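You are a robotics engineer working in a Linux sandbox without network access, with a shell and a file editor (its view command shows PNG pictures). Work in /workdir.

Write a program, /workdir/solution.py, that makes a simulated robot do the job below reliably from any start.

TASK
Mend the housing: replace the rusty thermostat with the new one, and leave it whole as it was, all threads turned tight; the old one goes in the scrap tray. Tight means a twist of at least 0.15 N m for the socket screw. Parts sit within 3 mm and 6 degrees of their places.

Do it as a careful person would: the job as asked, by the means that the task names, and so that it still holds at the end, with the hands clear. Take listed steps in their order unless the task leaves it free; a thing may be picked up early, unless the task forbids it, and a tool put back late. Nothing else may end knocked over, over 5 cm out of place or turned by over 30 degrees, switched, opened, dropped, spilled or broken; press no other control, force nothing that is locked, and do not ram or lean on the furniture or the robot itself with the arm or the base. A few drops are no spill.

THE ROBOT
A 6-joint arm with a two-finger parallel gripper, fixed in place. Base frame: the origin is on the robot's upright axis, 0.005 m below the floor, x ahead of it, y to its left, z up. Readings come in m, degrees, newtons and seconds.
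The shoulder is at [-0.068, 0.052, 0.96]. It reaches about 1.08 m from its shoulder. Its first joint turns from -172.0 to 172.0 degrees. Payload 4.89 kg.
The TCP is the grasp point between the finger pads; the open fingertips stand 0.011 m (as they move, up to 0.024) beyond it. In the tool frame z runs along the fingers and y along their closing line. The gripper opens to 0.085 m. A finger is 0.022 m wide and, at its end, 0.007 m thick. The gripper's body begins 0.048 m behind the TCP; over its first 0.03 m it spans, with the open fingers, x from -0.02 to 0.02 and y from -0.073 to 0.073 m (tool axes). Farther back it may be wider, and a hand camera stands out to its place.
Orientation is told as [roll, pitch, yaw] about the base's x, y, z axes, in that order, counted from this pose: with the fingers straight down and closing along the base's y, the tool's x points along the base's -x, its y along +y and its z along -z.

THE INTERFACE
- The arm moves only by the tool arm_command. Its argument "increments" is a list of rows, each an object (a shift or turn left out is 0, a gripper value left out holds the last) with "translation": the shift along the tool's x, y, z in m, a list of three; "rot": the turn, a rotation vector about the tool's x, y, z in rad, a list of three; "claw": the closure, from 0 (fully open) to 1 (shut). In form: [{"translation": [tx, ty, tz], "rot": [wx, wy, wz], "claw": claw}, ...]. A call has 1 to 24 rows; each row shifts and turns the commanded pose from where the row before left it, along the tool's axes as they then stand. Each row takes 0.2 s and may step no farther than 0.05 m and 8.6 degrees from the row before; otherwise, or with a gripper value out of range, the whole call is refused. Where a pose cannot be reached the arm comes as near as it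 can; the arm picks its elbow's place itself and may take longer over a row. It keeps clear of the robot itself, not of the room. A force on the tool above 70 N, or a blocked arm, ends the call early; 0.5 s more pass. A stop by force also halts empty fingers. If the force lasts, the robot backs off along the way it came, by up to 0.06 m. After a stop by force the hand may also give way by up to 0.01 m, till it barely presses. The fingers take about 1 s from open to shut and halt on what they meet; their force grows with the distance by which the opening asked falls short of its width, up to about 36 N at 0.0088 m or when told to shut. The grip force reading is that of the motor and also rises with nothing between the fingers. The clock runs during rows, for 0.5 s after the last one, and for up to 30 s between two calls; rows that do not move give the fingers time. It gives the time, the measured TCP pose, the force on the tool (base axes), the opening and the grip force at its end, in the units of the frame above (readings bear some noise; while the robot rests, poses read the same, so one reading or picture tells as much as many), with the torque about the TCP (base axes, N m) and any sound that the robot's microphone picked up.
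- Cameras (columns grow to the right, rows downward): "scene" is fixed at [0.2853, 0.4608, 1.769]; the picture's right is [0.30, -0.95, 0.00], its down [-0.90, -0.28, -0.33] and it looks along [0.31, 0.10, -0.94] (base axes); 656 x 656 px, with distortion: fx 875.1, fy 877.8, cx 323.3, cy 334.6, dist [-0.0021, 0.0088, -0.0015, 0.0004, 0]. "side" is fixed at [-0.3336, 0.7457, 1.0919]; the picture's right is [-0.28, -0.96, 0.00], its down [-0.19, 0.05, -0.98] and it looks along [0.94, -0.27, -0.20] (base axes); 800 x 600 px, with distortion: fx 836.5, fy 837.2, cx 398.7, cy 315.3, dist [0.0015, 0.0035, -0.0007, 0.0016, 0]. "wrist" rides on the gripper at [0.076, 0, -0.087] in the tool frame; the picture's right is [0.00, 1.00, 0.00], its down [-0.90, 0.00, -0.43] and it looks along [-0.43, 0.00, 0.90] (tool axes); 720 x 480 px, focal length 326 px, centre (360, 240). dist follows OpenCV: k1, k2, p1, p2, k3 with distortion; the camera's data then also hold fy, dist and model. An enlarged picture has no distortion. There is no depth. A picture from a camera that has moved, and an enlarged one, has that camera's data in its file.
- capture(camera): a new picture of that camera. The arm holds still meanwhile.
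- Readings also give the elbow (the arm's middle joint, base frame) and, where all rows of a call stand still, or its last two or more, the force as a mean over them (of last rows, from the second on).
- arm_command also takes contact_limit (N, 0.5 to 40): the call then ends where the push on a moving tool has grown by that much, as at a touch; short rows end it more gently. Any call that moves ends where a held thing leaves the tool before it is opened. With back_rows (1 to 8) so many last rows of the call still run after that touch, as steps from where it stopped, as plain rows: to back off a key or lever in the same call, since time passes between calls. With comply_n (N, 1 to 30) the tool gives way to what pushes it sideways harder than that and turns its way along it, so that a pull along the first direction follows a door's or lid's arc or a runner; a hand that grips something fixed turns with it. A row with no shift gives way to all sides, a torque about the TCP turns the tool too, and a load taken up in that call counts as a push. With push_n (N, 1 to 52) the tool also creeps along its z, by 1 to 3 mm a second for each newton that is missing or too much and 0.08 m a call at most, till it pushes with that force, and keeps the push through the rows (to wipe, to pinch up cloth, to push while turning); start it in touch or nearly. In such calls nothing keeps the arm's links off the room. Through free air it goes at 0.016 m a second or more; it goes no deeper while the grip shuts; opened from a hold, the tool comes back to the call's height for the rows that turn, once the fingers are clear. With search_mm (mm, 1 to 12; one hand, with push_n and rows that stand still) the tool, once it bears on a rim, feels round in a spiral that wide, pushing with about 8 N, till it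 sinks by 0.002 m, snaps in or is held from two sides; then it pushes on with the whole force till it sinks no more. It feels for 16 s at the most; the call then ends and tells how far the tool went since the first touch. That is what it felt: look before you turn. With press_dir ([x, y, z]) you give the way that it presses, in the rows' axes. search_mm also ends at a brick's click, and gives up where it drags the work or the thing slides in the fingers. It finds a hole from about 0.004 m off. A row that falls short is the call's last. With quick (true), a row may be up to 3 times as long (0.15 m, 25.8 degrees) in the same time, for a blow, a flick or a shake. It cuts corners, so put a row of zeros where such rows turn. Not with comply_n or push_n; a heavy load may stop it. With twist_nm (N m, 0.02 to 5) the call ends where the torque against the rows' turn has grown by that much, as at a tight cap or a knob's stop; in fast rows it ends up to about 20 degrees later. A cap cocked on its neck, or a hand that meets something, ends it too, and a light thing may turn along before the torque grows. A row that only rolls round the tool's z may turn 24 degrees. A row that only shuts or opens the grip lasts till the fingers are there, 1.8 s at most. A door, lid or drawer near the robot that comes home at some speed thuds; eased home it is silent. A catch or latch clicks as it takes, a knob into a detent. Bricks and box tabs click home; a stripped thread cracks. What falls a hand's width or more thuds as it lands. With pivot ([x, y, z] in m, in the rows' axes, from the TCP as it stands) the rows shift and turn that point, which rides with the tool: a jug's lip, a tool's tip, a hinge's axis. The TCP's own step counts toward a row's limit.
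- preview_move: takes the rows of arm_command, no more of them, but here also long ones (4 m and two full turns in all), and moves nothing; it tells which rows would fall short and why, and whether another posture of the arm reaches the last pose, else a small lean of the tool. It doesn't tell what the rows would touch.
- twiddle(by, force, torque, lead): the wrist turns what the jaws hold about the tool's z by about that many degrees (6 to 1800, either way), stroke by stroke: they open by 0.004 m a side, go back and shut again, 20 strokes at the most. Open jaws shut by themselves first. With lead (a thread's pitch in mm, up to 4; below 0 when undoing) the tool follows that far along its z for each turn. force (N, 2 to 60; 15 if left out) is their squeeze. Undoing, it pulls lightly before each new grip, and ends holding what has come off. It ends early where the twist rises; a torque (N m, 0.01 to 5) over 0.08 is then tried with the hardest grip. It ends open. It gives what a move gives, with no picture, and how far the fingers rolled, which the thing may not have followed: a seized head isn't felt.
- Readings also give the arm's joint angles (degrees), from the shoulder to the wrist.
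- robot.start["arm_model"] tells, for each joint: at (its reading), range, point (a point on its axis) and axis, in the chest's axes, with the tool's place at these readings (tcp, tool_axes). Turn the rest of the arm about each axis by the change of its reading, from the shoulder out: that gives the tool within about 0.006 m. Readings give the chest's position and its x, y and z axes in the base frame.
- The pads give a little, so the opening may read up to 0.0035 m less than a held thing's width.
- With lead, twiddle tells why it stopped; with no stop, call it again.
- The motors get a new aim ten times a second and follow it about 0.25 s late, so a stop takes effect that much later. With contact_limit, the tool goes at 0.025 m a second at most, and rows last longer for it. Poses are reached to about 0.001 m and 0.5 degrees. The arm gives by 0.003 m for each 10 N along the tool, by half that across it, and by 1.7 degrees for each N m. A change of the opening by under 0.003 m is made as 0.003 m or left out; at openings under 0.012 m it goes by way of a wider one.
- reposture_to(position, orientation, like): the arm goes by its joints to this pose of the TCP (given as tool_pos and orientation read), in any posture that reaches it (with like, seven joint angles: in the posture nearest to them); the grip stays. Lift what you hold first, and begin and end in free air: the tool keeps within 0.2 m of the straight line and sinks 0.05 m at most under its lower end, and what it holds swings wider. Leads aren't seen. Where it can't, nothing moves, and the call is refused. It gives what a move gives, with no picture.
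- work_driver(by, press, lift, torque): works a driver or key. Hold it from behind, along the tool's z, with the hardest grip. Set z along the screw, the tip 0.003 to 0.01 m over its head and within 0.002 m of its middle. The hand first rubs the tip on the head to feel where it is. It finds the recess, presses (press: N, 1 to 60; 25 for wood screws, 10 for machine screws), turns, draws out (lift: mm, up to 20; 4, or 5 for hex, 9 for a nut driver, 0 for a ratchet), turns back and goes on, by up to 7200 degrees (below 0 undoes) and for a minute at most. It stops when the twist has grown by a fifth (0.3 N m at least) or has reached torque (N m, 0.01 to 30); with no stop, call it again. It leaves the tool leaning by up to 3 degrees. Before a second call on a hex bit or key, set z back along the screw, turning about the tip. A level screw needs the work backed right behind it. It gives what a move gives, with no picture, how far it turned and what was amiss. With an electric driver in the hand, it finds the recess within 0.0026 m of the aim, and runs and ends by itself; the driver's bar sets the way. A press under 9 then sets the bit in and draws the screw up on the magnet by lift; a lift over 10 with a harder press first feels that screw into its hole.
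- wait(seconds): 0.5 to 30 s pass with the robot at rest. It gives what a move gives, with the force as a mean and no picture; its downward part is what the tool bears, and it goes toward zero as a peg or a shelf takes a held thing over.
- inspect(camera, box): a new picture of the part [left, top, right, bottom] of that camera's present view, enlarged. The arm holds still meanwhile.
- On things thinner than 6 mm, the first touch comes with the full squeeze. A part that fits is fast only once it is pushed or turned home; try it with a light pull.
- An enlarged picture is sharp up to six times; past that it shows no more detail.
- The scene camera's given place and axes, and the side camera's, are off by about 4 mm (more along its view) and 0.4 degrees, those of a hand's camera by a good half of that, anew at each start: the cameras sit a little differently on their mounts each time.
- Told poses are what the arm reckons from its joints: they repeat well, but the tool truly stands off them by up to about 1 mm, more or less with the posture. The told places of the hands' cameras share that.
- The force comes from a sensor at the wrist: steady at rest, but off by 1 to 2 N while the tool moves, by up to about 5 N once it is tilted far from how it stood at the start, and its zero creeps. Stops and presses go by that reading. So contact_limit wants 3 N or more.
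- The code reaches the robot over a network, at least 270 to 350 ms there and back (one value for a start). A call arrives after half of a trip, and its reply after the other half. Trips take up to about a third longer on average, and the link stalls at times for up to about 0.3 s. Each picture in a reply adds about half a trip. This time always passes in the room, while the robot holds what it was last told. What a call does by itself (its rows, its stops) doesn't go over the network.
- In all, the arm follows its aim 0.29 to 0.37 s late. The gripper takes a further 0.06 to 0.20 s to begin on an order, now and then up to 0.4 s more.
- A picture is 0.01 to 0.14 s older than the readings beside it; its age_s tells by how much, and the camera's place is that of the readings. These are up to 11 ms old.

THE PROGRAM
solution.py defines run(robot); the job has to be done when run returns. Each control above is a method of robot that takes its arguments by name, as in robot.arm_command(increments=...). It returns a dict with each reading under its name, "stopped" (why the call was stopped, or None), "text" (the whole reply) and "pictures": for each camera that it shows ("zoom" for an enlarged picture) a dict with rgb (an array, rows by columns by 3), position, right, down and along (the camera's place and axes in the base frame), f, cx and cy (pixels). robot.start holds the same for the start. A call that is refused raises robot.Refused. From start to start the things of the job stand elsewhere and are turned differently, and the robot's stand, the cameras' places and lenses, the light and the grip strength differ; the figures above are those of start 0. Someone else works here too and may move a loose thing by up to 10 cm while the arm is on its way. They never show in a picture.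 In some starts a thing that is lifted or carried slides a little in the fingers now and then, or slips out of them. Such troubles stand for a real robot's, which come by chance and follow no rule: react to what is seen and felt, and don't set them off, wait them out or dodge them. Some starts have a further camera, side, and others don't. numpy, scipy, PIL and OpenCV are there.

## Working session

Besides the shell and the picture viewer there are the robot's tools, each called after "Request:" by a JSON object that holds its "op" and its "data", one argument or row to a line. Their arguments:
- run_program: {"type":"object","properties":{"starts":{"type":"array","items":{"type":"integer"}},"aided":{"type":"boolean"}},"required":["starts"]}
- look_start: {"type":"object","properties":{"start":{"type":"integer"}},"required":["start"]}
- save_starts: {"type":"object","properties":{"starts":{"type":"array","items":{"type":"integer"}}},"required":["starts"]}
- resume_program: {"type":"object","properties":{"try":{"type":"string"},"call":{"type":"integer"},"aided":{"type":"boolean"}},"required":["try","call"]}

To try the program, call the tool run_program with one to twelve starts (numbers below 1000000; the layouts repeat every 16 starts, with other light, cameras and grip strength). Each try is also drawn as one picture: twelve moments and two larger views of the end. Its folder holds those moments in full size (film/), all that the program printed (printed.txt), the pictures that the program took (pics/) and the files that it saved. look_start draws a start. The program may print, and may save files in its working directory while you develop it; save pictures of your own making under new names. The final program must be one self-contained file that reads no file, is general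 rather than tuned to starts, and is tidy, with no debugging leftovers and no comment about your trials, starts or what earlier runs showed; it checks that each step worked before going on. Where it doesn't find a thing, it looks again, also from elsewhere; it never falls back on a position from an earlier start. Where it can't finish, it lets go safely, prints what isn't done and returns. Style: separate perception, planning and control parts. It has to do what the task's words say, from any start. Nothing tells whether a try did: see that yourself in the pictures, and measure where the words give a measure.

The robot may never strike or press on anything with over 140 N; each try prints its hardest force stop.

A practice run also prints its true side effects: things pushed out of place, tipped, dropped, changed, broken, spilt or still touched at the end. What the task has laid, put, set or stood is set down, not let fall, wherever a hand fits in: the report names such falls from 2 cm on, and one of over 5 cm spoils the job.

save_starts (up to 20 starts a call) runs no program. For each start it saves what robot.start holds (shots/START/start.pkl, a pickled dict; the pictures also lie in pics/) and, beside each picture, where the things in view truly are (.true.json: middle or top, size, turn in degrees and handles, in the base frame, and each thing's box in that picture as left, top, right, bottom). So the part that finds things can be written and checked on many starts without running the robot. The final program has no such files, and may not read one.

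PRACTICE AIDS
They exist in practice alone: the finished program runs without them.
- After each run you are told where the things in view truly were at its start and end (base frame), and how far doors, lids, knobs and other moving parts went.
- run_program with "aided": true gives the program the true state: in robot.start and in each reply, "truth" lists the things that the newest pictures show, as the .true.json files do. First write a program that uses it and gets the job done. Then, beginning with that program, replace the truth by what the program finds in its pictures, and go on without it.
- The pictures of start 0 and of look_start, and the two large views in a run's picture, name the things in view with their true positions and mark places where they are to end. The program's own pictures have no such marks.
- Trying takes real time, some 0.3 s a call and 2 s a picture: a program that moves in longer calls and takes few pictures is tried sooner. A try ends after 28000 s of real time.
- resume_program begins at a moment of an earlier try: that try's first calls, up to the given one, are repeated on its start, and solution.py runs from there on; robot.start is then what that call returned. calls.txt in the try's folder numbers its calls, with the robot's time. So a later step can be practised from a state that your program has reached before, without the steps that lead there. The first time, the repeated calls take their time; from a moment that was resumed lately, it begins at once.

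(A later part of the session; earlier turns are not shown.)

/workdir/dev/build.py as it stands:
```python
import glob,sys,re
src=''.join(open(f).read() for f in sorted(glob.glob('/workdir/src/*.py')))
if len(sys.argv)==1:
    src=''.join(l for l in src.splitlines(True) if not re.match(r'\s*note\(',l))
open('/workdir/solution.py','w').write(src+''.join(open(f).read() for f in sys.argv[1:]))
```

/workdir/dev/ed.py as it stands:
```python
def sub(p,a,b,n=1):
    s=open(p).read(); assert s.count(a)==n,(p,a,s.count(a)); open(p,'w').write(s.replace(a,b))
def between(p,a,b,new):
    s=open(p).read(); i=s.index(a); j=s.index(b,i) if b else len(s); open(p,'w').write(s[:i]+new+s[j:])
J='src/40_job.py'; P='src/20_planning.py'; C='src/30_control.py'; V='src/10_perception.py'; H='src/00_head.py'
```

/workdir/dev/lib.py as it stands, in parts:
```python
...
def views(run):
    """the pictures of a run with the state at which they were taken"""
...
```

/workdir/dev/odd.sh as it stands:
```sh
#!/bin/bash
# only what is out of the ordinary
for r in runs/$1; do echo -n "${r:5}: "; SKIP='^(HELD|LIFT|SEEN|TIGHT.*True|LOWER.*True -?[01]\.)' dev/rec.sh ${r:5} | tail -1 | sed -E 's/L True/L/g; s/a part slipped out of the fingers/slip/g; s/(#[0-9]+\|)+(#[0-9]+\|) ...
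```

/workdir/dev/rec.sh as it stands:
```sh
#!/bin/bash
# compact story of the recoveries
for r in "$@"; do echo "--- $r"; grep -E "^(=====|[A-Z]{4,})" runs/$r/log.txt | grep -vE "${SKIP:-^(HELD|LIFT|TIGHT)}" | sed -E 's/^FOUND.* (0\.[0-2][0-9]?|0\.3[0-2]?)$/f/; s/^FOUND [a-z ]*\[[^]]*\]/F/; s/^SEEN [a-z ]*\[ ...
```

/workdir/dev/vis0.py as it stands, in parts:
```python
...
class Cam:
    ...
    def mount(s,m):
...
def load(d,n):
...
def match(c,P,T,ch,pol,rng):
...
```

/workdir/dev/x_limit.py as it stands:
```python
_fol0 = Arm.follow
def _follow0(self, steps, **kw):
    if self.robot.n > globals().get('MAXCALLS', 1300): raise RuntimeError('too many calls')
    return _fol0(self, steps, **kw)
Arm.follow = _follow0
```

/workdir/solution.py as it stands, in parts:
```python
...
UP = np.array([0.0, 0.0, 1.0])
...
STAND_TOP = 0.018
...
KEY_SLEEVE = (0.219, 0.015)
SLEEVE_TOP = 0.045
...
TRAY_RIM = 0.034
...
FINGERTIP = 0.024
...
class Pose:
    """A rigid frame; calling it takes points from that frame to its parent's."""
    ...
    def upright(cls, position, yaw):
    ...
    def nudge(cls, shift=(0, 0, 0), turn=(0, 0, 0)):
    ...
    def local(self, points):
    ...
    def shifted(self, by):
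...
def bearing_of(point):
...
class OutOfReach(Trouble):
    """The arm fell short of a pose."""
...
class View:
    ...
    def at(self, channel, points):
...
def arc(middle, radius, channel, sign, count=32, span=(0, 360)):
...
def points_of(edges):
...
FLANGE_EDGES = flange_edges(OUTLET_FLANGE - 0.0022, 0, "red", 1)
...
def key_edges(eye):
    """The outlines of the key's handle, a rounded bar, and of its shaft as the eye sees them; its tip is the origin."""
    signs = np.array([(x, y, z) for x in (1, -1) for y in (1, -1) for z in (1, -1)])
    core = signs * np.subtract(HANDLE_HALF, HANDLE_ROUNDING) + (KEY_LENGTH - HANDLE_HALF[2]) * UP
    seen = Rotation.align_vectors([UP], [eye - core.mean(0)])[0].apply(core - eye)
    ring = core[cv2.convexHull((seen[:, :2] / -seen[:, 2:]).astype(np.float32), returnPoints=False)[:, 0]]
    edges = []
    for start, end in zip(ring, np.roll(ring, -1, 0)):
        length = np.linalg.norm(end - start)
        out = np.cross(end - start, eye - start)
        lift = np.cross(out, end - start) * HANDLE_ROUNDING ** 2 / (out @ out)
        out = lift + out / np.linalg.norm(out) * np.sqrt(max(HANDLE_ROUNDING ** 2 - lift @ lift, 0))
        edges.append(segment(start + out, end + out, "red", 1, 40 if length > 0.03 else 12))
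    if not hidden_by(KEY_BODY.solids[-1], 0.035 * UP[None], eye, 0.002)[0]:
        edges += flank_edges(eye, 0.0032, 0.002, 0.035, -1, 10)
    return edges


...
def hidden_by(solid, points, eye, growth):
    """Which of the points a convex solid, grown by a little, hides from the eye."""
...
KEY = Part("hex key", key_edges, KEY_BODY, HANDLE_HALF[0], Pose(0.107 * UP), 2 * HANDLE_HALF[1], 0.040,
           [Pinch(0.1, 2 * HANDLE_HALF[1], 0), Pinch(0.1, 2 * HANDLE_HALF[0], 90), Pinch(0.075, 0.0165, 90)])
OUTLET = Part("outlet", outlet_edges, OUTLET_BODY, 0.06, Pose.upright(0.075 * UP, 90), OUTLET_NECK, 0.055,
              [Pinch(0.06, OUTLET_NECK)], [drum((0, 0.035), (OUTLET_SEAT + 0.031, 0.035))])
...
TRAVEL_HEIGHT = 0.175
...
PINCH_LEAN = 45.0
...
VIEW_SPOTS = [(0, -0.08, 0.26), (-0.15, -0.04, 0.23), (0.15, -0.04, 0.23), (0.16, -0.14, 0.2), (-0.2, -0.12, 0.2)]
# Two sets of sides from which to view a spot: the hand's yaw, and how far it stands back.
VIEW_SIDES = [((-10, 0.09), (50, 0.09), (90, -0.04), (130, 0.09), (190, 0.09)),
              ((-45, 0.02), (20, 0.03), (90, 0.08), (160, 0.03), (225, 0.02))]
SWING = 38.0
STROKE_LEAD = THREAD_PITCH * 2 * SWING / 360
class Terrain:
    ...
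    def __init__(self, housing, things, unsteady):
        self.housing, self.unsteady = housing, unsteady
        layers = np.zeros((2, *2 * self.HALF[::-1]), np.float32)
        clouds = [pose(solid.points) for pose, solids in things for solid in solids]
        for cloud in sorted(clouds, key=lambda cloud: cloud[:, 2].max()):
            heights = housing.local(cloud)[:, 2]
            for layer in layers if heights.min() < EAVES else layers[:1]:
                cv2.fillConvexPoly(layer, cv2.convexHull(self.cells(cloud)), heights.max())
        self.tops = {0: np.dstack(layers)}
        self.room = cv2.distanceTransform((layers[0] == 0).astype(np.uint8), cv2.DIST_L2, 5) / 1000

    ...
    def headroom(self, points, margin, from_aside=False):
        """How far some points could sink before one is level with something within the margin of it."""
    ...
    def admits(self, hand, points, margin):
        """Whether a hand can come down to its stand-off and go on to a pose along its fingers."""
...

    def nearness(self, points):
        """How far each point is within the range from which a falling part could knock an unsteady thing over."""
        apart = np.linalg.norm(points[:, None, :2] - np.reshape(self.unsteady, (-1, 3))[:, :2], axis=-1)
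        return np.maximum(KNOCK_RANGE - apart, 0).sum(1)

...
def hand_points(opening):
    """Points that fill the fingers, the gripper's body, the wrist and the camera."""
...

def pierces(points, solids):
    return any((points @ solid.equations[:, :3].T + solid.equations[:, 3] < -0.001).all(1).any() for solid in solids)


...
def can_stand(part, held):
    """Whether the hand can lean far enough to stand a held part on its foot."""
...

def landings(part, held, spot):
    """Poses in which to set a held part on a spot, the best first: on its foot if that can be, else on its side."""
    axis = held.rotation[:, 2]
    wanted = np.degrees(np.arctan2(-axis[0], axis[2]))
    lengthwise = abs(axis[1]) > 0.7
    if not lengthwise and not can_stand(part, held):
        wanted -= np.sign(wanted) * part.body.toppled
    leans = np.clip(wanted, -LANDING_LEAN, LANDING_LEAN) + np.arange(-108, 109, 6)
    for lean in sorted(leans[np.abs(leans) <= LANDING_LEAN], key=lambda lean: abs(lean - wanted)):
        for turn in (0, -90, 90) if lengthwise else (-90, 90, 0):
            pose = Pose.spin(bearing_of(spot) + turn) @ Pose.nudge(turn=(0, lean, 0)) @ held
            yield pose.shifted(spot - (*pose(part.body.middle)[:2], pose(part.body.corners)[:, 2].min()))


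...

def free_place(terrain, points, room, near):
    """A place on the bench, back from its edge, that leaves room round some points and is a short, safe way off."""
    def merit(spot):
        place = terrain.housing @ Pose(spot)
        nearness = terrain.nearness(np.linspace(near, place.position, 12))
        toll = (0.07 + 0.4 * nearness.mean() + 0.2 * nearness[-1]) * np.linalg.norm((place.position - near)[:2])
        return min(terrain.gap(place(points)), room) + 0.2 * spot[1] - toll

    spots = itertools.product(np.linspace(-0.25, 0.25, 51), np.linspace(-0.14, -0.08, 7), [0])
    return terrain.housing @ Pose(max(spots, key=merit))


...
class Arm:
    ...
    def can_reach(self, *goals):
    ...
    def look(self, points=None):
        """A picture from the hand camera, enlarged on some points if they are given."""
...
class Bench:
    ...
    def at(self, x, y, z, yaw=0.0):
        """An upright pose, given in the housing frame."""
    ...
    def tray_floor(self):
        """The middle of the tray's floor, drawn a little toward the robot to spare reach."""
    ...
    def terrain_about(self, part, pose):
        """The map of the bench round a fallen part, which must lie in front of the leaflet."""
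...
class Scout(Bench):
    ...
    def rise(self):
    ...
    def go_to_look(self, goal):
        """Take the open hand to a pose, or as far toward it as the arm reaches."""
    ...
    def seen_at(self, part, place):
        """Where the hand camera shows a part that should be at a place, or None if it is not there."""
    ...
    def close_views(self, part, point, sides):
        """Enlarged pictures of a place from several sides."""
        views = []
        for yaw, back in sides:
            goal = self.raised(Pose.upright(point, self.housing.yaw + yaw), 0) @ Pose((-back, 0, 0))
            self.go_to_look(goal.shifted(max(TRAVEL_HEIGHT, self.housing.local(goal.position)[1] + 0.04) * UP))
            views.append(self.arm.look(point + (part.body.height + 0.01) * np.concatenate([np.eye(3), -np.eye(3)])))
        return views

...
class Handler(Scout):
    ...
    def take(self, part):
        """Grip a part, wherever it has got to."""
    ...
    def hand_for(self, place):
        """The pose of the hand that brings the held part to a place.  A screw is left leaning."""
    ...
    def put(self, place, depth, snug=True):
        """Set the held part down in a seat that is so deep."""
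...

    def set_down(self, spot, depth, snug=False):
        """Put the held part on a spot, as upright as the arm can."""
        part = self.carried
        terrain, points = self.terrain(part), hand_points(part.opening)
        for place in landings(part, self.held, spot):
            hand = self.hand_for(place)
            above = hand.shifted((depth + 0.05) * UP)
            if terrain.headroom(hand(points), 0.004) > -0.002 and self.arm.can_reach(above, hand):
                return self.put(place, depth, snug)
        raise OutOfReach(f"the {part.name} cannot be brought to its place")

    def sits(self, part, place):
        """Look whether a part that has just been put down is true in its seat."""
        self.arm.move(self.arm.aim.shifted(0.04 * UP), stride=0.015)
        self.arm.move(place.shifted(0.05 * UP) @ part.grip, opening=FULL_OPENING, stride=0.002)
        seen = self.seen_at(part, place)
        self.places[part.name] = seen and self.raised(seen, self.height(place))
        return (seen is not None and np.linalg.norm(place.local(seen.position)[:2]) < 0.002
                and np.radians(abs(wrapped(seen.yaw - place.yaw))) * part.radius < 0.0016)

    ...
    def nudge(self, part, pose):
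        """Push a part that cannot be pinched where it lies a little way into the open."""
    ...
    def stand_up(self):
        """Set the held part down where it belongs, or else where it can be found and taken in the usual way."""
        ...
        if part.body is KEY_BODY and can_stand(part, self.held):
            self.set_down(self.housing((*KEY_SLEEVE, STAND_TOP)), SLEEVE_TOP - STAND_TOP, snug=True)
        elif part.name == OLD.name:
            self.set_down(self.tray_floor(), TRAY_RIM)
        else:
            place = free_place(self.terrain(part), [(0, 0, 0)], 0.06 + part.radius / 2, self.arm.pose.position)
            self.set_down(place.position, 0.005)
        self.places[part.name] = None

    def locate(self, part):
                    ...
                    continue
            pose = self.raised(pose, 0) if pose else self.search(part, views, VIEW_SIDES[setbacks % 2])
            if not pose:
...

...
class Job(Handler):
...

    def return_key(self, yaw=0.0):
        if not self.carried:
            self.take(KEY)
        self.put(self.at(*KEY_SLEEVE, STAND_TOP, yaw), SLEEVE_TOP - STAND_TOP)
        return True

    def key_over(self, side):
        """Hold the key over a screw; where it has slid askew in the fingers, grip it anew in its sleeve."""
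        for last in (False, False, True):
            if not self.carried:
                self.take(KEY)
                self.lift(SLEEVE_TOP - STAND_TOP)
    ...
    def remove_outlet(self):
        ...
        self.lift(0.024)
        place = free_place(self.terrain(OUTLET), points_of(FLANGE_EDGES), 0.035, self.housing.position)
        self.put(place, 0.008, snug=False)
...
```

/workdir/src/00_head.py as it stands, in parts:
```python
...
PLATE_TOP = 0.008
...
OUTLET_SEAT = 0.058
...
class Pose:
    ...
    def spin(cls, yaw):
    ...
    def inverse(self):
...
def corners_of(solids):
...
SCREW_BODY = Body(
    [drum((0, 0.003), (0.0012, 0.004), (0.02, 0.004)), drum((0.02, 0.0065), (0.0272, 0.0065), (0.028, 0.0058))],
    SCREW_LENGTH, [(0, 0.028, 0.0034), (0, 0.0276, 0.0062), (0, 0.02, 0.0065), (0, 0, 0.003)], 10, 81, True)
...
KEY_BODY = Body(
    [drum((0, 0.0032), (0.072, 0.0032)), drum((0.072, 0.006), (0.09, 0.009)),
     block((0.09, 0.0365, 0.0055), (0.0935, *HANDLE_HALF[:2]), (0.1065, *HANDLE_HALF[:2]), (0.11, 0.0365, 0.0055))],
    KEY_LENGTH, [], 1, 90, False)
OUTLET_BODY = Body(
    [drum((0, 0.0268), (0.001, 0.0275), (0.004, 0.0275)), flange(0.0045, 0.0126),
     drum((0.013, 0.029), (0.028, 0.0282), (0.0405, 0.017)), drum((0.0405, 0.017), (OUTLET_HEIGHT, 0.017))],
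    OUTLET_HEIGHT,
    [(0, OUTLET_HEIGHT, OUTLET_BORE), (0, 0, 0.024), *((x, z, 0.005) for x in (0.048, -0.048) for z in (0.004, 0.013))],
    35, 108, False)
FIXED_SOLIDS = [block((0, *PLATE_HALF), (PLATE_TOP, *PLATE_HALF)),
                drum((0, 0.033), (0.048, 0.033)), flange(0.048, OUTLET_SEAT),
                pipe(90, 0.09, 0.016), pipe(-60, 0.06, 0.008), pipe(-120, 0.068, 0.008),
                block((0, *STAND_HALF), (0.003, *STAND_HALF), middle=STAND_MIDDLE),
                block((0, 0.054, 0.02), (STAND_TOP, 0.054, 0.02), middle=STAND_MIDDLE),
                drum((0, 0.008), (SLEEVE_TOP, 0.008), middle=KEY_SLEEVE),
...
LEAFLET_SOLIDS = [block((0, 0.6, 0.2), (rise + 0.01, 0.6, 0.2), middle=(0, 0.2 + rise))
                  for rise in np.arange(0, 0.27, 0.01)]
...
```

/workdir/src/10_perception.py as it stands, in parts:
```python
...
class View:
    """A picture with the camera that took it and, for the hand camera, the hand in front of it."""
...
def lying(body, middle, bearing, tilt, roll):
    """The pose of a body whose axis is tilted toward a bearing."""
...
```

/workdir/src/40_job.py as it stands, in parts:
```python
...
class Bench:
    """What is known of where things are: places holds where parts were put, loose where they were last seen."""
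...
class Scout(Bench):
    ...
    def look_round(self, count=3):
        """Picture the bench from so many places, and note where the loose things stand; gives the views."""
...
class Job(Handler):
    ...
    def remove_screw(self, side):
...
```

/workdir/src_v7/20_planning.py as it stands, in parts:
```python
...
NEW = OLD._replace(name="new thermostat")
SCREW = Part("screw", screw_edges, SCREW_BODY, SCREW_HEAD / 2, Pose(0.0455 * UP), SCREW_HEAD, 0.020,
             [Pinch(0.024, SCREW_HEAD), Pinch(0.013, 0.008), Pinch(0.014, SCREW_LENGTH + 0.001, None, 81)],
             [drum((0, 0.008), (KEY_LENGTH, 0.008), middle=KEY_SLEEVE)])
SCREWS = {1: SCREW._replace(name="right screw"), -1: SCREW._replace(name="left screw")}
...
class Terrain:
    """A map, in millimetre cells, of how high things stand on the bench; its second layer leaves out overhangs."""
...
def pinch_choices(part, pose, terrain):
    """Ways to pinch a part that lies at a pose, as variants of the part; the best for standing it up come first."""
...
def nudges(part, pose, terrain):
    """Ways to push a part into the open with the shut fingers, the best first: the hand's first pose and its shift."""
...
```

View /workdir/pics/ev.png

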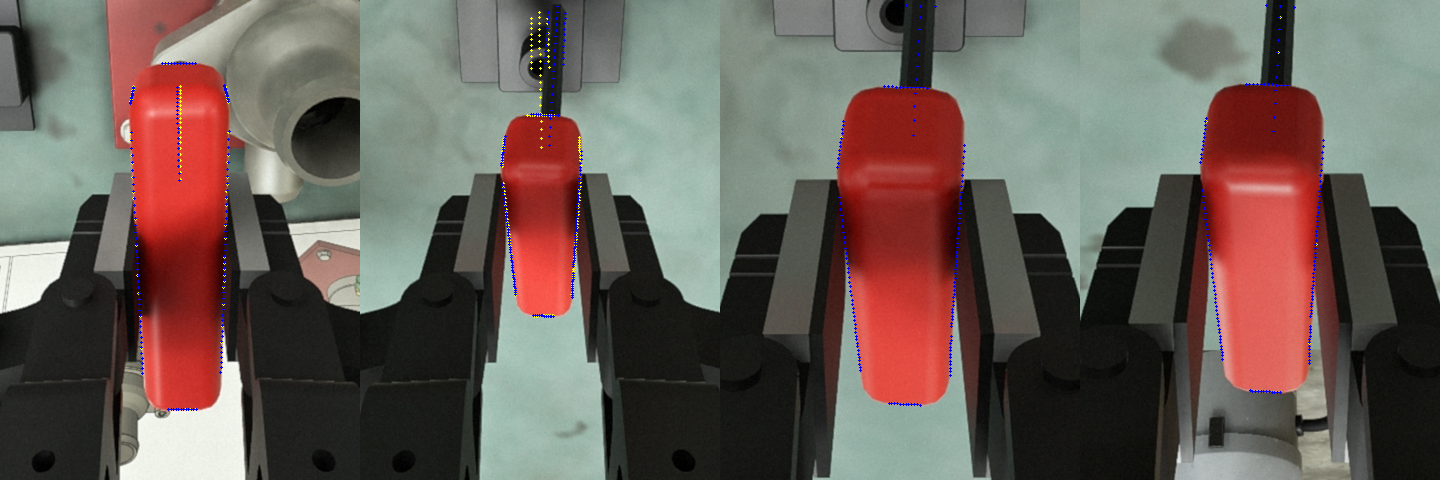

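```bash
cd /workdir && python3 - <<'EOF'
exec(open('dev/ed.py').read())
sub(V,'''    """The outlines of the key's handle, a rounded bar, and of its shaft as the eye sees them; its tip is the origin."""''',
'''    """The key's handle, a rounded bar, and its shaft as the eye sees them; its tip is the origin."""''')
between(J,'    def return_key(self, yaw=0.0):','    def key_over(self, side):','''    def return_key(self, yaw=0.0):
        """Put the key in its sleeve; tells whether it is seen to stand there."""
        place = self.at(*KEY_SLEEVE, STAND_TOP, yaw)
        if not self.carried:
            self.take(KEY)
        self.put(place, SLEEVE_TOP - STAND_TOP)
        self.rise()
        self.places[KEY.name] = self.seen_at(KEY, place) and place
        return self.places[KEY.name] is not None

''')
# --- views
between(P,"# Two sets of sides from which",'SWING = 38.0','''# Sides from which to view a spot: the hand's yaw, and how far it stands back.
VIEW_SIDES = [(-10, 0.09), (50, 0.09), (90, -0.04), (130, 0.09), (190, 0.09), (20, 0.1), (160, 0.1),
              (-45, 0.02), (20, 0.03), (90, 0.08), (160, 0.03), (225, 0.02)]
''')
sub(P,"self.housing, self.unsteady = housing, unsteady","self.housing, self.things, self.unsteady = housing, things, unsteady")
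sub(P,'''    def nearness(self, points):''','''    def share_in_sight(self, points, eye):
        hidden = [hidden_by(solid, pose.local(points), pose.local(eye), -0.002)
                  for pose, solids in self.things for solid in solids]
        return 1 - np.any(hidden, 0).mean()

    def nearness(self, points):''')
sub(P,'''def pierces(points, solids):''','''def vantages(part, point, sides, terrain, camera):
    """Poses of the hand on the first five of some sides from which its camera has a part's place in plain sight."""
    housing = terrain.housing
    around = arc(point, 0.35 * part.body.height, "", 0, 8).points
    hands = {}
    for yaw, back in sides:
        x, y, _ = Pose.upright(housing.local(point), yaw)((-back, 0, 0))
        hands[yaw, back] = housing @ Pose.upright((x, y, max(TRAVEL_HEIGHT, y + 0.04)), yaw)
    sights = [terrain.share_in_sight(around, hand(camera)) for hand in hands.values()]
    least = min(0.7 * max(sights), sorted(sights)[-4])
    return [hands[side] for side in sorted([side for side, sight in zip(sides, sights) if sight >= least][:5])]


def pierces(points, solids):''')
between(J,'''        for yaw, back in sides:''','''            views.append(self.arm.look(point''','''        for goal in vantages(part, point, sides, self.terrain_about(part, Pose(point)), self.arm.mount.position):
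            self.go_to_look(goal)
''')
sub(J,"VIEW_SIDES[setbacks % 2]","VIEW_SIDES[::(-1) ** setbacks]")
# --- room to stand a part up
sub(P,'''def landings(part, held, spot):''','''def has_room_to_rise(part, pose, terrain):
    """Whether the hand could lean in over the top end of a part that lies at a pose, to stand it up."""
    end = Pose.upright(pose(part.pinches[0].height * UP), bearing_of(pose.rotation[:, 2]))
    hand = end @ Pose.nudge(turn=(0, PINCH_LEAN, 0)) @ Pose((FINGERTIP + 0.01) * UP)
    return terrain.admits(hand, hand_points(part.opening), 0.015)


def landings(part, held, spot):''')
between(P,'def free_place(','    def merit(spot):','''def free_places(terrain, points, room, near):
    """Places on the bench, back from its edge; the first leave room round some points and are a short, safe way off."""
''')
sub(P,"    return terrain.housing @ Pose(max(spots, key=merit))","    return [terrain.housing @ Pose(spot) for spot in sorted(spots, key=merit, reverse=True)]")
between(J,'    def set_down(self, spot, depth, snug=False):','    def sits(self, part, place):','''    def set_down(self, spots, depth, snug=False, to_rise=False):
        """Put the held part on the first of some spots that will do, as upright as the arm can.

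        A part that is to rise is laid so that it can be stood up with a new pinch.
        """
        part = self.carried
        terrain, points = self.terrain(part), hand_points(part.opening)
        for place in (place for spot in spots for place in landings(part, self.held, spot)):
            hand = self.hand_for(place)
            if (terrain.headroom(hand(points), 0.004) > -0.002
                    and (not to_rise or has_room_to_rise(part, place, terrain))
                    and self.arm.can_reach(hand.shifted((depth + 0.05) * UP), hand)):
                return self.put(place, depth, snug)
        raise OutOfReach(f"the {part.name} cannot be brought to its place")

''')
sub(J,"self.set_down(self.housing((*KEY_SLEEVE, STAND_TOP)), SLEEVE","self.set_down(self.housing([(*KEY_SLEEVE, STAND_TOP)]), SLEEVE")
sub(J,"self.set_down(self.tray_floor(), TRAY_RIM)","self.set_down([self.tray_floor()], TRAY_RIM)",2)
sub(J,'''            place = free_place(self.terrain(part), [(0, 0, 0)], 0.06 + part.radius / 2, self.arm.pose.position)
            self.set_down(place.position, 0.005)
''','''            places = free_places(self.terrain(part), [(0, 0, 0)], 0.06 + part.radius / 2, self.arm.pose.position)
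            self.set_down([place.position for place in places[:80]], 0.005, to_rise=not can_stand(part, self.held))
''')
sub(J,"place = free_place(self.terrain(OUTLET), points_of(FLANGE_EDGES), 0.035, self.housing.position)","place = free_places(self.terrain(OUTLET), points_of(FLANGE_EDGES), 0.035, self.housing.position)[0]")
EOF
python3 dev/build.py; awk 'length>120' solution.py; cat dev/t_land.py; cat dev/lib.py | head -40
```

```text
exec(open('/workdir/dev/lib.py').read())
D=drops()
print('018:',[(tuple(np.round(d['at']*1000).astype(int).tolist()),tuple(np.round(d['c']*1000).astype(int).tolist()),d['tilt']) for d in D if 'screw' in d['name']])
print('key:',[(tuple(np.round(d['at']*1000).astype(int).tolist()),tuple(np.round(d['c']*1000).astype(int).tolist()),d['tilt']) for d in D if 'key' in d['name']])
import glob,pickle,json,time,sys,os
exec(''.join(open(f).read() for f in sorted(glob.glob('/workdir/src/*.py'))))
np.set_printoptions(precision=2,suppress=True,linewidth=170)
def picf(f):
    f=f[:-4] if f.endswith('.png') else f
    p=json.load(open(f+'.json')); p['rgb']=cv2.imread(f+'.png')[...,::-1].copy(); return p
def pk(d,n): return pickle.load(open(f'{d}/{n}.pkl','rb'))
def draw(pic,view,pts,col=(0,255,0),im=None):
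    im=pic['rgb'][...,::-1].copy() if im is None else im
    for p in view.project(pts):
        if abs(p).max()<5000: cv2.circle(im,tuple(np.round(p).astype(int)),1,col,-1)
    return im
def mont(ims,cols,out='/workdir/pics/m.png',w=640):
    ims=[cv2.resize(i,(w,int(i.shape[0]*w/i.shape[1]))) for i in ims]; h=max(i.shape[0] for i in ims)
    ims=[np.pad(i,((0,h-i.shape[0]),(0,0),(0,0))) for i in ims]
    while len(ims)%cols: ims.append(ims[0]*0)
    cv2.imwrite(out,np.vstack([np.hstack(ims[i:i+cols]) for i in range(0,len(ims),cols)]))
def views(run):
    """the pictures of a run with the state at which they were taken"""
    d='/workdir/runs/'+run; out=[]
    js=[(f[:-5],json.load(open(f))) for f in sorted(glob.glob(d+'/pics/*.json')) if 'true' not in f]
    with open(d+'/views.pkl','rb') as f:
        while True:
            try: v=pickle.load(f)
            except EOFError: break
            m=[n for n,j in js if np.allclose(j['position'],v['pos'],atol=1e-6) and j['f']==v['f'] and j['cx']==v['cx'] and j.get('age_s')==v['age']]
            if not m: continue
            v['file']=m[-1]; v['run']=run
            for k in('H','hand','err'): v[k]=Pose(*v[k])
            out.append(v)
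    return out
def vw(v):
    p=picf(v['file']); w=View(p) if v['file'].endswith(('scene','side')) else View(p,v['err'],v['hand'],v['w']); w.pic=p; return w
def lab(v,im=None):
    im=cv2.imread(v['file']+'.png') if im is None else im
    cv2.putText(im,f"{v['run']} {v['n']}",(4,16),0,0.55,(0,255,255),1); return im
def drops(pattern='018_*'):
    """deliberate drops: before, after and close views with the truth"""
    import re
    out=[]
```

```bash
cd /workdir && ls shots | tr '\n' ' ' | cut -c1-200; ls shots/0/pics; cat > dev/t_rise.py <<'EOF'
import os; os.environ['OMP_NUM_THREADS']=os.environ['OPENBLAS_NUM_THREADS']='1'
exec(open('/workdir/dev/lib.py').read())
from multiprocessing import Pool
def layout(n):
    T={}
    for f in glob.glob(f'/workdir/shots/{n}/pics/*.true.json'):
        j=json.load(open(f)); j=j if isinstance(j,list) else j.get('things',j)
        for t in j: T[t['name']]=t
    o=T['water outlet']; z=o['centre'][2]-0.094
    b=Bench(); b.housing=Pose.upright((*o['centre'][:2],z),o['yaw'])
    s=T.get('scrap') or T['scrap tray']; c=s.get('centre') or s.get('top')
    b.tray=Pose.upright((*c[:2],z),s['yaw'])
    b.places={KEY.name:b.at(*KEY_SLEEVE,STAND_TOP,90),OUTLET.name:b.at(0,0,OUTLET_SEAT)}
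    b.loose={NEW.name:Pose.upright((*T['new thermostat']['centre'][:2],z),T['new thermostat']['yaw'])}
    return b
def one(a):
    n,near=a; b=layout(n); part=SCREWS[1]; T=b.terrain(part)
    p=lying(SCREW_BODY,(0,0,0),0,81,0); p=b.at(0.35,-0.12,-p(SCREW_BODY.corners)[:,2].min())@p
    ch=[c for c in pinch_choices(part,p,T) if abs(c.grip.tilt-81)<2][0]; held=ch.grip.inverse(); pts=hand_points(ch.opening)
    t=time.time()
    for i,spot in enumerate(free_places(T,[(0,0,0)],0.063,b.housing(near))[:80]):
        for k,place in enumerate(landings(ch,held,spot.position)):
            if T.headroom((place@ch.grip)(pts),0.004)>-0.002 and has_room_to_rise(ch,place,T):
                dt=time.time()-t
                c=pinch_choices(part,place,T)
                return f"{n}:{i},{k} {np.round(b.housing.local(spot.position)[:2]*100).astype(int)} t{place.tilt:.0f}>{c[0].grip.tilt:.0f} {dt:.0f}s"
    return f'{n}: none'
with Pool(2) as P: print('; '.join(P.map(one,[(n,near) for n in range(16) for near in ((0.1,0,0),(-0.07,-0.03,0),(0.19,-0.06,0))],1)))
EOF
python3 dev/t_rise.py
```

```text
0 1 10 11 12 13 14 15 2 3 4 5 6 7 8 9 
000_scene.json
000_scene.png
000_scene.true.json
000_side.json
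000_side.png
000_side.true.json
000_wrist.json
000_wrist.png
000_wrist.true.json
0:0,2 [21 -9] t81>45 0s; 0:0,2 [ -7 -13] t81>45 0s; 0:0,2 [21 -9] t81>45 0s; 1:0,2 [15 -9] t81>45 0s; 1:0,2 [15 -9] t81>45 0s; 1:0,2 [19 -9] t81>45 0s; 2:0,2 [15 -9] t81>45 0s; 2:0,0 [-14 -10] t81>45 0s; 2:0,2 [19 -9] t81>45 0s; 3:0,2 [16 -9] t81>45 0s; 3:0,2 [ -4 -13] t81>45 0s; 3:0,2 [19 -9] t81>45 0s; 4:0,2 [15 -9] t81>45 0s; 4:0,2 [-12 -12] t81>45 0s; 4:0,2 [19 -9] t81>45 0s; 5:0,2 [15 -9] t81>45 0s; 5:0,0 [-15  -8] t81>45 0s; 5:0,2 [20 -9] t81>45 0s; 6:0,2 [22 -9] t81>45 0s; 6:0,0 [-13 -11] t81>45 0s; 6:0,2 [22 -9] t81>45 0s; 7:0,2 [15 -9] t81>45 0s; 7:0,2 [15 -9] t81>45 0s; 7:0,2 [19 -9] t81>45 0s; 8:0,2 [15 -9] t81>45 0s; 8:0,0 [-11 -13] t81>45 0s; 8:0,2 [19 -9] t81>45 0s; 9:0,2 [19 -9] t81>45 0s; 9:0,0 [-14 -10] t81>45 0s; 9:0,2 [19 -9] t81>45 0s; 10:0,1 [25 -9] t81>45 0s; 10:0,1 [ -3 -13] t81>45 0s; 10:0,1 [25 -9] t81>45 0s; 11:0,2 [15 -9] t81>45 0s; 11:0,2 [-13 -11] t81>45 0s; 11:0,2 [19 -9] t81>45 0s; 12:0,0 [  0 -13] t81>45 0s; 12:0,1 [ -3 -13] t81>45 0s; 12:2,2 [ 11 -12] t81>45 0s; 13:0,2 [15 -9] t81>45 0s; 13:0,2 [ -9 -13] t81>45 0s; 13:0,2 [19 -9] t81>45 0s; 14:0,2 [15 -9] t81>45 0s; 14:0,2 [15 -9] t81>45 0s; 14:0,2 [19 -9] t81>45 0s; 15:0,0 [ -2 -13] t81>45 0s; 15:0,2 [ -7 -13] t81>45 0s; 15:0,4 [25 -8] t87>45 0s
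```

```bash
cd /workdir && python3 - <<'EOF'
s=open('dev/t_rise.py').read()
s=s.replace("held=ch.grip.inverse();","ch=ch._replace(grip=ch.grip@Pose.spin(180)); held=ch.grip.inverse();")
open('/tmp/t_rise2.py','w').write(s)
EOF
python3 /tmp/t_rise2.py | sed 's/ t81>45 0s//g'
cat > dev/t_feas.py <<'EOF'
import os; os.environ['OMP_NUM_THREADS']=os.environ['OPENBLAS_NUM_THREADS']='1'
exec(open('/workdir/dev/lib.py').read())
from multiprocessing import Pool
H=Pose()
things=[(H,FIXED_SOLIDS),(Pose((0,0,OUTLET_SEAT)),OUTLET_BODY.solids),(Pose.upright((*KEY_SLEEVE,STAND_TOP),90),KEY_BODY.solids),(Pose((0,.07,0)),LEAFLET_SOLIDS)]
T=Terrain(H,things,[])
def one(a):
    x,y,b=a; p=lying(SCREW_BODY,(x,y,0),b,81,0); c=p(corners_of(SCREW_BODY.solids))
    lv=PLATE_TOP if abs(x)<.085 and abs(y)<.065 else 0
    p=p.shifted((lv-c[:,2].min())*UP)
    if T.headroom(p(corners_of(SCREW_BODY.solids)),0,True)<-0.001: return -1
    return 2 if pinch_choices(SCREW,p,T) else 1 if nudges(SCREW,p,T) else 0
xs=[-0.055,-0.044,-0.03,0,0.03,0.044,0.055,0.066]; ys=np.arange(0.045,-0.06,-0.015)
A=[(x,y,b) for y in ys for x in xs for b in (5,50,95,185,230,275)]
t=time.time()
with Pool(2) as P: R=np.array(P.map(one,A,1)).reshape(len(ys),len(xs),-1)
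print(time.time()-t); print('     ',np.round(np.array(xs)*1000))
for y,r in zip(ys,R): print(f'{y*1000:4.0f}',' '.join(''.join('.' if n<0 else 'X' if n==0 else 'n' if n==1 else 'o' for n in c) for c in r))
for pt in ((0.055,0,0.014),(0.055,-0.022,0.014),(0,-0.045,0.014),(-0.05,0.03,0.014),(0.2,-0.1,0.006),(0,0,0.052),(0.219,0.015,0.07)):
    for k in (1,-1):
        hs=vantages(SCREW,np.array(pt),VIEW_SIDES[::k],T,(-0.076,0,0.087))
        print(pt,[(round(h.yaw),round(T.share_in_sight(arc(pt,0.01,'',0,8).points,h((-0.076,0,0.087))),1).item()) for h in hs])
EOF
python3 dev/t_feas.py
```

```text
0:1,28 [22 -9] t51>18 0s; 0:0,4 [ -7 -13] t75>45 0s; 0:1,28 [22 -9] t51>18 0s; 1:4,27 [19 -9] t51>9 0s; 1:7,27 [19 -9] t51>9 0s; 1:0,27 [19 -9] t51>9 0s; 2:4,27 [19 -9] t51>9 0s; 2:0,1 [-14 -10]; 2:0,27 [19 -9] t51>9 0s; 3:5,40 [21 -9] t39>9 0s; 3:0,4 [ -4 -13] t75>45 0s; 3:3,40 [21 -9] t39>9 0s; 4:5,46 [20 -9] t33>0 0s; 4:0,22 [-12 -12] t57>27 0s; 4:1,46 [20 -9] t33>0 0s; 5:4,27 [19 -9] t51>9 0s; 5:0,1 [-15  -8]; 5:0,46 [20 -9] t33>0 0s; 6:1,40 [23 -9] t39>0 0s; 6:0,1 [-13 -11]; 6:1,40 [23 -9] t39>0 0s; 7:4,21 [19 -9] t57>18 0s; 7:4,16 [ -4 -13] t63>36 0s; 7:0,21 [19 -9] t57>18 0s; 8:4,21 [19 -9] t57>18 0s; 8:0,1 [-11 -13]; 8:0,21 [19 -9] t57>18 0s; 9:0,21 [19 -9] t57>18 0s; 9:0,1 [-14 -10]; 9:0,21 [19 -9] t57>18 0s; 10:0,0 [25 -9]; 10:0,0 [ -3 -13]; 10:0,0 [25 -9]; 11:6,27 [21 -9] t51>18 0s; 11:0,4 [-13 -11] t75>45 0s; 11:3,27 [21 -9] t51>18 0s; 12:0,0 [  0 -13]; 12:0,0 [ -3 -13]; 12:4,1 [ 10 -13]; 13:5,21 [20 -9] t57>27 0s; 13:0,4 [ -9 -13] t75>45 0s; 13:1,21 [20 -9] t57>27 0s; 14:5,27 [20 -9] t51>9 0s; 14:6,27 [20 -9] t51>9 0s; 14:2,27 [20 -9] t51>9 0s; 15:0,1 [ -2 -13]; 15:0,4 [ -7 -13] t75>45 0s; 15:0,6 [25 -8] t87>45 0s
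120.10111546516418
      [-55. -44. -30.   0.  30.  44.  55.  66.]
  45 .oo.oo nooono .nn.nX ...... .on.XX oonnon ..o..o ......
  30 noooon noooon .X..n. ...... ...... nonnon ooonoo oooooo
  15 nooooo .nn.nn ...... ...... ...... .on..n ooonoo oooooo
   0 onoooo ..n.nn ...... ...... ...... .nn..n ooonno oooooo
 -15 oooooo ..n.on ...... ...... ...... .nn.Xn oonnon oooooo
 -30 oonoon .Xnonn ...... ...... ...... nnn..n onnnoo oooooo
 -45 ..o..o ..n.n. ...... ...... ...... .on..n .oo.oo .o.o..
(0.055, 0, 0.014) [(90, 1.0), (130, 1.0), (160, 1.0), (160, 1.0), (-170, 1.0)]
(0.055, 0, 0.014) [(90, 1.0), (160, 1.0), (160, 1.0), (-170, 1.0), (-135, 1.0)]
(0.055, -0.022, 0.014) [(20, 0.9), (50, 1.0), (90, 1.0), (130, 1.0), (-170, 1.0)]
(0.055, -0.022, 0.014) [(20, 1.0), (90, 1.0), (160, 1.0), (160, 1.0), (-135, 1.0)]
(0, -0.045, 0.014) [(20, 0.9), (50, 1.0), (90, 1.0), (130, 1.0), (160, 0.9)]
(0, -0.045, 0.014) [(20, 1.0), (20, 0.9), (90, 1.0), (160, 1.0), (160, 0.9)]
(-0.05, 0.03, 0.014) [(-10, 1.0), (20, 1.0), (50, 1.0), (90, 1.0), (-170, 0.8)]
(-0.05, 0.03, 0.014) [(-45, 1.0), (20, 1.0), (20, 1.0), (-170, 0.8), (-135, 1.0)]
(0.2, -0.1, 0.006) [(-10, 1.0), (50, 1.0), (90, 1.0), (130, 1.0), (-170, 1.0)]
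(0.2, -0.1, 0.006) [(-45, 1.0), (20, 1.0), (90, 1.0), (160, 1.0), (-135, 1.0)]
(0, 0, 0.052) [(-10, 0.0), (50, 0.0), (90, 0.0), (130, 0.0), (-170, 0.0)]
(0, 0, 0.052) [(-45, 0.0), (20, 0.0), (90, 0.0), (160, 0.0), (-135, 0.0)]
(0.219, 0.015, 0.07) [(-10, 1.0), (20, 0.9), (50, 1.0), (130, 1.0), (-170, 1.0)]
(0.219, 0.015, 0.07) [(-45, 1.0), (20, 0.9), (160, 0.9), (160, 0.9), (-135, 1.0)]
```

```bash
cd /workdir && python3 - <<'EOF'
exec(open('dev/ed.py').read())
between(J,'        for place in (place for spot in spots','        raise OutOfReach(f"the {part.name} cannot be brought to its place")\n\n    def sits','''        for count, spot in itertools.product((3, None), spots):
            for place in itertools.islice(landings(part, self.held, spot), count):
                hand = self.hand_for(place)
                if (terrain.headroom(hand(points), 0.004) > -0.002
                        and (not to_rise or has_room_to_rise(part, place, terrain))
                        and self.arm.can_reach(hand.shifted((depth + 0.05) * UP), hand)):
                    return self.put(place, depth, snug)
''')
for f in ('dev/t_rise.py','/tmp/t_rise2.py'):
    sub(f,'enumerate(landings(ch,held,spot.position))','enumerate(itertools.islice(landings(ch,held,spot.position),3))')
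EOF
python3 /tmp/t_rise2.py | sed 's/ t81>45 0s//g'; echo 'MAXCALLS=52' > /tmp/mc.py; python3 dev/build.py dev/hook.py dev/x_limit.py /tmp/mc.py; ls runs/046_start218010/pics/*wrist.png | sort -t/ -k4 -n | head -14 | xargs -n1 basename | tr '\n' ' '; sed -n '84,103p' runs/046_start218010/calls.txt | awk '{printf "%s:%s ",$1,substr($4,1,3)}'
```

```text
0:4,0 [25 -9]; 0:1,1 [ -6 -13]; 0:5,0 [25 -9]; 1:13,0 [ 18 -10]; 1:12,0 [ 13 -11]; 1:10,0 [25 -9]; 2:14,0 [ 18 -10]; 2:0,1 [-14 -10]; 2:10,0 [25 -9]; 3:9,0 [25 -9]; 3:2,1 [ -2 -13]; 3:9,0 [25 -9]; 4:10,0 [25 -9]; 4:2,1 [-11 -13]; 4:9,0 [25 -9]; 5:14,0 [25 -9]; 5:0,1 [-15  -8]; 5:10,0 [25 -9]; 6:13,0 [ 22 -11]; 6:0,1 [-13 -11]; 6:12,0 [ 22 -11]; 7:31,1 [ 18 -11]; 7:11,0 [ -1 -13]; 7:25,0 [ 19 -11]; 8:18,0 [25 -9]; 8:0,1 [-11 -13]; 8:10,0 [25 -9]; 9:19,0 [ 19 -11]; 9:0,1 [-14 -10]; 9:19,0 [ 20 -11]; 10:0,0 [25 -9]; 10:0,0 [ -3 -13]; 10:0,0 [25 -9]; 11:37,0 [ 19 -11]; 11:2,1 [-12 -12]; 11:28,0 [ 20 -11]; 12:0,0 [  0 -13]; 12:0,0 [ -3 -13]; 12:4,1 [ 10 -13]; 13:37,1 [ 18 -11]; 13:1,1 [ -8 -13]; 13:26,0 [ 20 -11]; 14:29,1 [ 18 -11]; 14:28,1 [ 18 -11]; 14:24,0 [ 19 -11]; 15:0,1 [ -2 -13]; 15:1,1 [ -6 -13]; 15:6,1 [  8 -13]
000_wrist.png 001_wrist.png 005_wrist.png 035_wrist.png 038_wrist.png 042_wrist.png 060_wrist.png 063_wrist.png 067_wrist.png 123_wrist.png 126_wrist.png 130_wrist.png 166_wrist.png 169_wrist.png 84:arm 85:arm 86:pre 87:arm 88:arm 89:arm 90:pre 91:pre 92:arm 93:pre 94:arm 95:cap 96:pre 97:arm 98:cap 99:pre 100:arm 101:cap 102:pre 103:arm 
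```

Request:
{"op": "run_program", "data": {
  "starts": [218010],
  "aided": true
}}

```text
start 218010: the program crashed; ended at 72 s after 53 calls; force stops 0; side effects: none; picture: runs/055_start218010/film.png
truly, at the start (base frame, m): new thermostat middle [0.521, 0.447, 0.762], turned 52.0 degrees; water outlet middle [0.474, 0.633, 0.828], turned -41.0 degrees; socket screw middle [0.438, 0.665, 0.799], turned -41.0 degrees; socket screw middle [0.51, 0.602, 0.799], turned -41.0 degrees; scrap top [0.293, 0.691, 0.738], turned -12.0 degrees
truly, at the end (base frame, m): new thermostat middle [0.521, 0.447, 0.762], turned 52.0 degrees; water outlet middle [0.474, 0.633, 0.828], turned -41.0 degrees; socket screw middle [0.438, 0.665, 0.799], turned -41.0 degrees; socket screw middle [0.51, 0.602, 0.799], turned -41.0 degrees; scrap top [0.293, 0.691, 0.738], turned -12.0 degrees; scrap tray middle [0.293, 0.691, 0.751], turned -12.0 degrees; leaflet middle [0.655, 0.786, 0.866], turned -32.0 degrees; hex key middle [0.648, 0.502, 0.807], turned 49.0 degrees
Traceback (most recent call last):
  File "solution.py", line 2004, in run
    _run(_Proxy(robot))
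    ~~~~^^^^^^^^^^^^^^^
  File "solution.py", line 1920, in run
    step()
    ~~~~^^
  File "solution.py", line 1997, in g
    f()
    ~^^
  File "solution.py", line 1895, in <lambda>
    return lambda: self.persist(lambda: step(*details))
                   ~~~~~~~~~~~~^^^^^^^^^^^^^^^^^^^^^^^^
  File "solution.py", line 1722, in persist
    self.rounds = self.rounds[:1] + [self.look_round()]
                                     ~~~~~~~~~~~~~~~^^
  File "solution.py", line 1374, in look_round
    views = list(itertools.islice(self.bench_views(), count))
  File "solution.py", line 1317, in bench_views
    self.go_to_look(self.at(*spot, 90))
    ~~~~~~~~~~~~~~~^^^^^^^^^^^^^^^^^^^^
  File "solution.py", line 1299, in go_to_look
    self.arm.move(self.overhead(goal), opening=FULL_OPENING)
    ~~~~~~~~~~~~~^^^^^^^^^^^^^^^^^^^^^^^^^^^^^^^^^^^^^^^^^^^
  File "solution.py", line 1139, in move
    stopped = self.follow(self.steps_through(route, stride, opening))
  File "solution.py", line 2007, in _follow0
    if self.robot.n > globals().get('MAXCALLS', 1300): raise RuntimeError('too many calls')
                                                       ^^^^^^^^^^^^^^^^^^^^^^^^^^^^^^^^^^^^
RuntimeError: too many calls
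```

```bash
cd /workdir && cat > /tmp/e1.py <<'EOF'
def experiment(job):
    import json
    def load(n):
        p=f'/workdir/runs/046_start218010/pics/{n:03d}_wrist'
        d=json.load(open(p+'.json')); d['rgb']=cv2.imread(p+'.png')[...,::-1]
        v=View(d,job.arm.mount_error); v.hand=v.told@job.arm.mount.inverse(); return v
    try: job.rounds=[[load(n) for n in r] for r in ((35,38,42),(60,63,67))]
    except Exception as e:
        print('no files',e); job.rounds=[job.look_round()]; job.hints=[job.at(0.055,-0.02,0)]
    job.places[SCREWS[1].name]=None
    print(job.remove_screw(1))
EOF
python3 dev/xp.py 055_start218010 2 /tmp/e1.py
```

```text
take the right screw out call 43
```

Request:
{"op": "resume_program", "data": {
  "try": "046_start218010",
  "call": 92,
  "aided": true
}}

```text
start 218010: the program ran to its end; ended at 555 s after 216 calls; force stops 0; side effects: none; picture: runs/056_start218010/film.png
truly, at the start (base frame, m): new thermostat middle [0.521, 0.447, 0.762], turned 52.0 degrees; water outlet middle [0.474, 0.633, 0.828], turned -41.0 degrees; socket screw middle [0.438, 0.665, 0.799], turned -41.0 degrees; socket screw middle [0.51, 0.602, 0.799], turned -41.0 degrees; scrap top [0.293, 0.691, 0.738], turned -12.0 degrees
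truly, at the end (base frame, m): new thermostat middle [0.521, 0.447, 0.762], turned 52.0 degrees; water outlet middle [0.474, 0.634, 0.828], turned -41.0 degrees; socket screw middle [0.438, 0.665, 0.799], turned -41.0 degrees; socket screw middle [0.543, 0.635, 0.747], turned 67.0 degrees; scrap top [0.293, 0.691, 0.738], turned -12.0 degrees; hex key middle [0.649, 0.501, 0.807], turned 49.0 degrees; scrap tray middle [0.293, 0.691, 0.751], turned -12.0 degrees; leaflet middle [0.655, 0.786, 0.866], turned -32.0 degrees
Stopped: a part slipped out of the fingers.  Not done: experiment.
```

```bash
cd /workdir && W=2000 dev/odd.sh '056_*'; awk '/^(PINCH|NUDGE)/{n++; k=0} n>=1 && n<=2 && k++<14' runs/056_start218010/log.txt | grep -v preview | sed -E 's/ +/ /g; s/T=.*w=/w=/' | cut -c1-150
```

```text
056_start218010: F [54 -19 13] 81 0.5|NUDGE [0. 16. 0.] 22 -45|F [55 -12 13] 81 0.52|NUDGE [-13.86 -8. 0. ] 22 -15|F [56 -12 13] 81 0.53|NUDGE [14. 24.25 0. ] 44 -75|F [59 -6 13] 81 0.61|NUDGE [0. 16. 0.] 22 -45|F [60 -2 13] 81 0.52|PINCH 0.008 90 hand 9 165 1 0|
NUDGE [ 0. 16. 0.] 22 -45
29 t=260.6 arm [24] p=[ 82.93 -49.01 175.18] y=2.2 tl=0.1 F=[0.18 0.55 0.5 ] w=0.0 g=18.5 
30 t=262.7 arm [6] p=[ 68.88 -60.13 174.98] y=-44.8 tl=0.1 F=[0.23 0.2 0.2 ] w=0.0 g=18.5 
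31 t=264.7 arm [5] p=[ 68.05 -60.71 79.98] y=-44.8 tl=21.8 F=[0.15 0.13 0.2 ] w=0.0 g=17.7 
32 t=268.4 arm [13, 4.0] p=[ 58.16 -50.36 44.78] y=-44.8 tl=21.7 F=[-0.24 0.58 0.5 ] w=0.0 g=17.8 
33 t=271.2 arm [9, 4.0] p=[ 56.58 -47.63 36.08] y=-44.8 tl=21.7 F=[0.16 0.27 0.4 ] w=0.0 g=18.2 
34 t=272.3 arm [1] p=[ 56.51 -47.69 37.58] y=-44.8 tl=21.7 F=[ 0.19 0.7 -0.2 ] w=0.0 g=18.3 
35 t=276.5 arm [16, 6] p=[ 55.24 -31.72 37.18] y=-44.8 tl=21.7 F=[ 0.77 -0.13 0.5 ] w=0.0 g=18.6 
 * socket screw [ 55.13 -12.36 13.28] yaw -95 tilt 84 [ 3.28 24.28]
36 t=278.7 arm [6] p=[ 67.31 -43.36 78.68] y=-44.8 tl=21.8 F=[ 0.48 0.82 -0.6 ] w=0.0 g=17.9 
 * socket screw [ 55.13 -12.36 13.28] yaw -92 tilt 81 [ 2.28 24.28]
NUDGE [-13.86 -8. 0. ] 22 -15
70 t=326.6 arm [24] p=[ 94.52 0.21 173.98] y=39.1 tl=0.2 F=[-0.15 -0.13 0.4 ] w=0.0 g=18.5 
71 t=328.9 arm [7] p=[102.25 1.22 174.18] y=-15.0 tl=0.2 F=[0. 0. 0.] w=0.0 g=18.4 
72 t=331.0 arm [5] p=[102.33 0.36 78.78] y=-14.8 tl=21.7 F=[0.12 0.63 0.3 ] w=0.0 g=18.5 
73 t=334.5 arm [13, 4.0] p=[89.41 4.12 45.38] y=-14.8 tl=21.6 F=[0. 1.06 0.3 ] w=0.0 g=18.2 
74 t=337.3 arm [9, 4.0] p=[86.76 4.74 36.98] y=-14.8 tl=21.6 F=[-0.11 1.5 0.6 ] w=0.0 g=18.3 
75 t=338.5 arm [1] p=[86.46 4.47 37.68] y=-14.8 tl=21.6 F=[-0.2 1.15 0. ] w=0.0 g=17.9 
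76 t=342.7 arm [16, 6] p=[71.81 -3.06 37.38] y=-14.8 tl=21.6 F=[0.47 0.68 0.2 ] w=0.0 g=17.3 
77 t=344.9 arm [6] p=[88.3 -6.5 79.08] y=-14.8 tl=21.6 F=[-0.81 0.62 -0.6 ] w=0.0 g=17.9 
80 t=347.7 arm [6] p=[ 92.32 -7.78 174.68] y=-14.9 tl=0.1 F=[ 0.58 0.24 -0.5 ] w=0.0 g=18.1 
```

```bash
cd /workdir && awk '/^PINCH/{n++} n>=1' runs/056_start218010/log.txt | grep -v preview | sed -E 's/ +/ /g; s/T=.*w=/w=/' | cut -c1-170 | head -14; python3 - <<'EOF'
import glob,re,collections
ev=collections.defaultdict(list)
for f in sorted(glob.glob('runs/0[345]*/log.txt')+glob.glob('runs/02[4-9]*/log.txt')):
    last=None; name=None
    for l in open(f):
        if l.startswith('FOUND'): name=l.split()[2]
        if last and l.startswith(('FOUND','LOWER','TROUBLE')):
            ev[last[0]].append(f"{last[1]}/{last[2]}:"+{'F':'miss','L':'ok','T':'T'}[l[0]]); last=None
        m=re.match(r'PINCH (\S+) \[(.*?)\] (\d+) hand (\d+)',l)
        if m and name=='screw': last=(m[1][:5],m[3],m[4])
for k in ev: print(k,dict(collections.Counter(ev[k])))
EOF
```

```text
PINCH 0.008 [-19. -10.02 6. ] 90 hand 9 165 1 0
203 t=529.9 arm [4] p=[ 78.4 -7.14 174.88] y=164.6 tl=0.1 F=[0.5 0.04 0.4 ] w=16.4 g=0.1 
204 t=532.0 arm [5] p=[78.84 -6.89 77.98] y=164.6 tl=8.9 F=[0.78 0.02 1. ] w=16.4 g=0.0 
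205 t=535.5 arm [13, 4.0] p=[73.53 -5.8 42.18] y=164.6 tl=8.9 F=[-0.19 0.37 0. ] w=16.4 g=0.1 
206 t=538.3 arm [9, 4.0] p=[72.24 -5.07 33.58] y=164.6 tl=8.9 F=[ 0.34 -0.24 2.2 ] w=16.4 g=0.4 
207 t=539.5 arm [1] p=[72.16 -5.14 33.58] y=164.6 tl=8.9 F=[ 0.49 -0.11 0.7 ] w=16.4 g=0.1 
208 t=541.5 arm [3] p=[72.24 -5.07 33.98] y=164.6 tl=8.9 F=[ 0.52 -0.09 1.13] w=6.0 g=22.6 
 * socket screw [60.17 -1.38 13.28] yaw -82 tilt 80 [ 2.28 24.28]
209 t=545.0 arm [15, 10] p=[78.09 -6.48 75.68] y=164.6 tl=8.9 F=[-0.23 -0.2 -0.3 ] w=0.0 g=17.7 stopped in row 15: the held thing left the tool; the commanded pose is now
 * socket screw [50.79 46.08 13.28] yaw 103 tilt 80 [ 3.28 23.28]
210 t=546.6 arm [3] p=[78.23 -6.49 75.58] y=164.6 tl=8.9 F=[-0.18 -0.13 -0.3 ] w=0.0 g=17.8 
 * socket screw [50.79 46.08 13.28] yaw 108 tilt 81 [ 3.28 23.28]
211 t=548.5 arm [3] p=[78.16 -6.56 75.58] y=164.6 tl=8.9 F=[-0.19 -0.1 -0.29] w=16.0 g=0.0 
214 t=551.3 arm [6] p=[ 79.76 -6.89 175.48] y=164.6 tl=0.2 F=[ 0.38 0.33 -0.2 ] w=16.0 g=0.0 
0.013 {'45/36:ok': 28, '72/9:ok': 2, '45/36:T': 3, '90/9:ok': 1, '72/9:miss': 1, '81/15:miss': 1, '81/0:ok': 12, '81/0:miss': 1, '63/18:ok': 3, '81/15:T': 1, '9/9:ok': 3, '81/15:ok': 1, '36/36:ok': 1, '45/34:ok': 1, '63/18:miss': 1}
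0.008 {'63/18:T': 1, '81/0:ok': 2, '63/18:miss': 2, '36/31:T': 1, '72/9:miss': 1, '54/27:ok': 1, '81/0:miss': 1}
0.029 {'81/15:ok': 1, '81/9:ok': 2, '81/0:ok': 1, '81/3:ok': 1}
```

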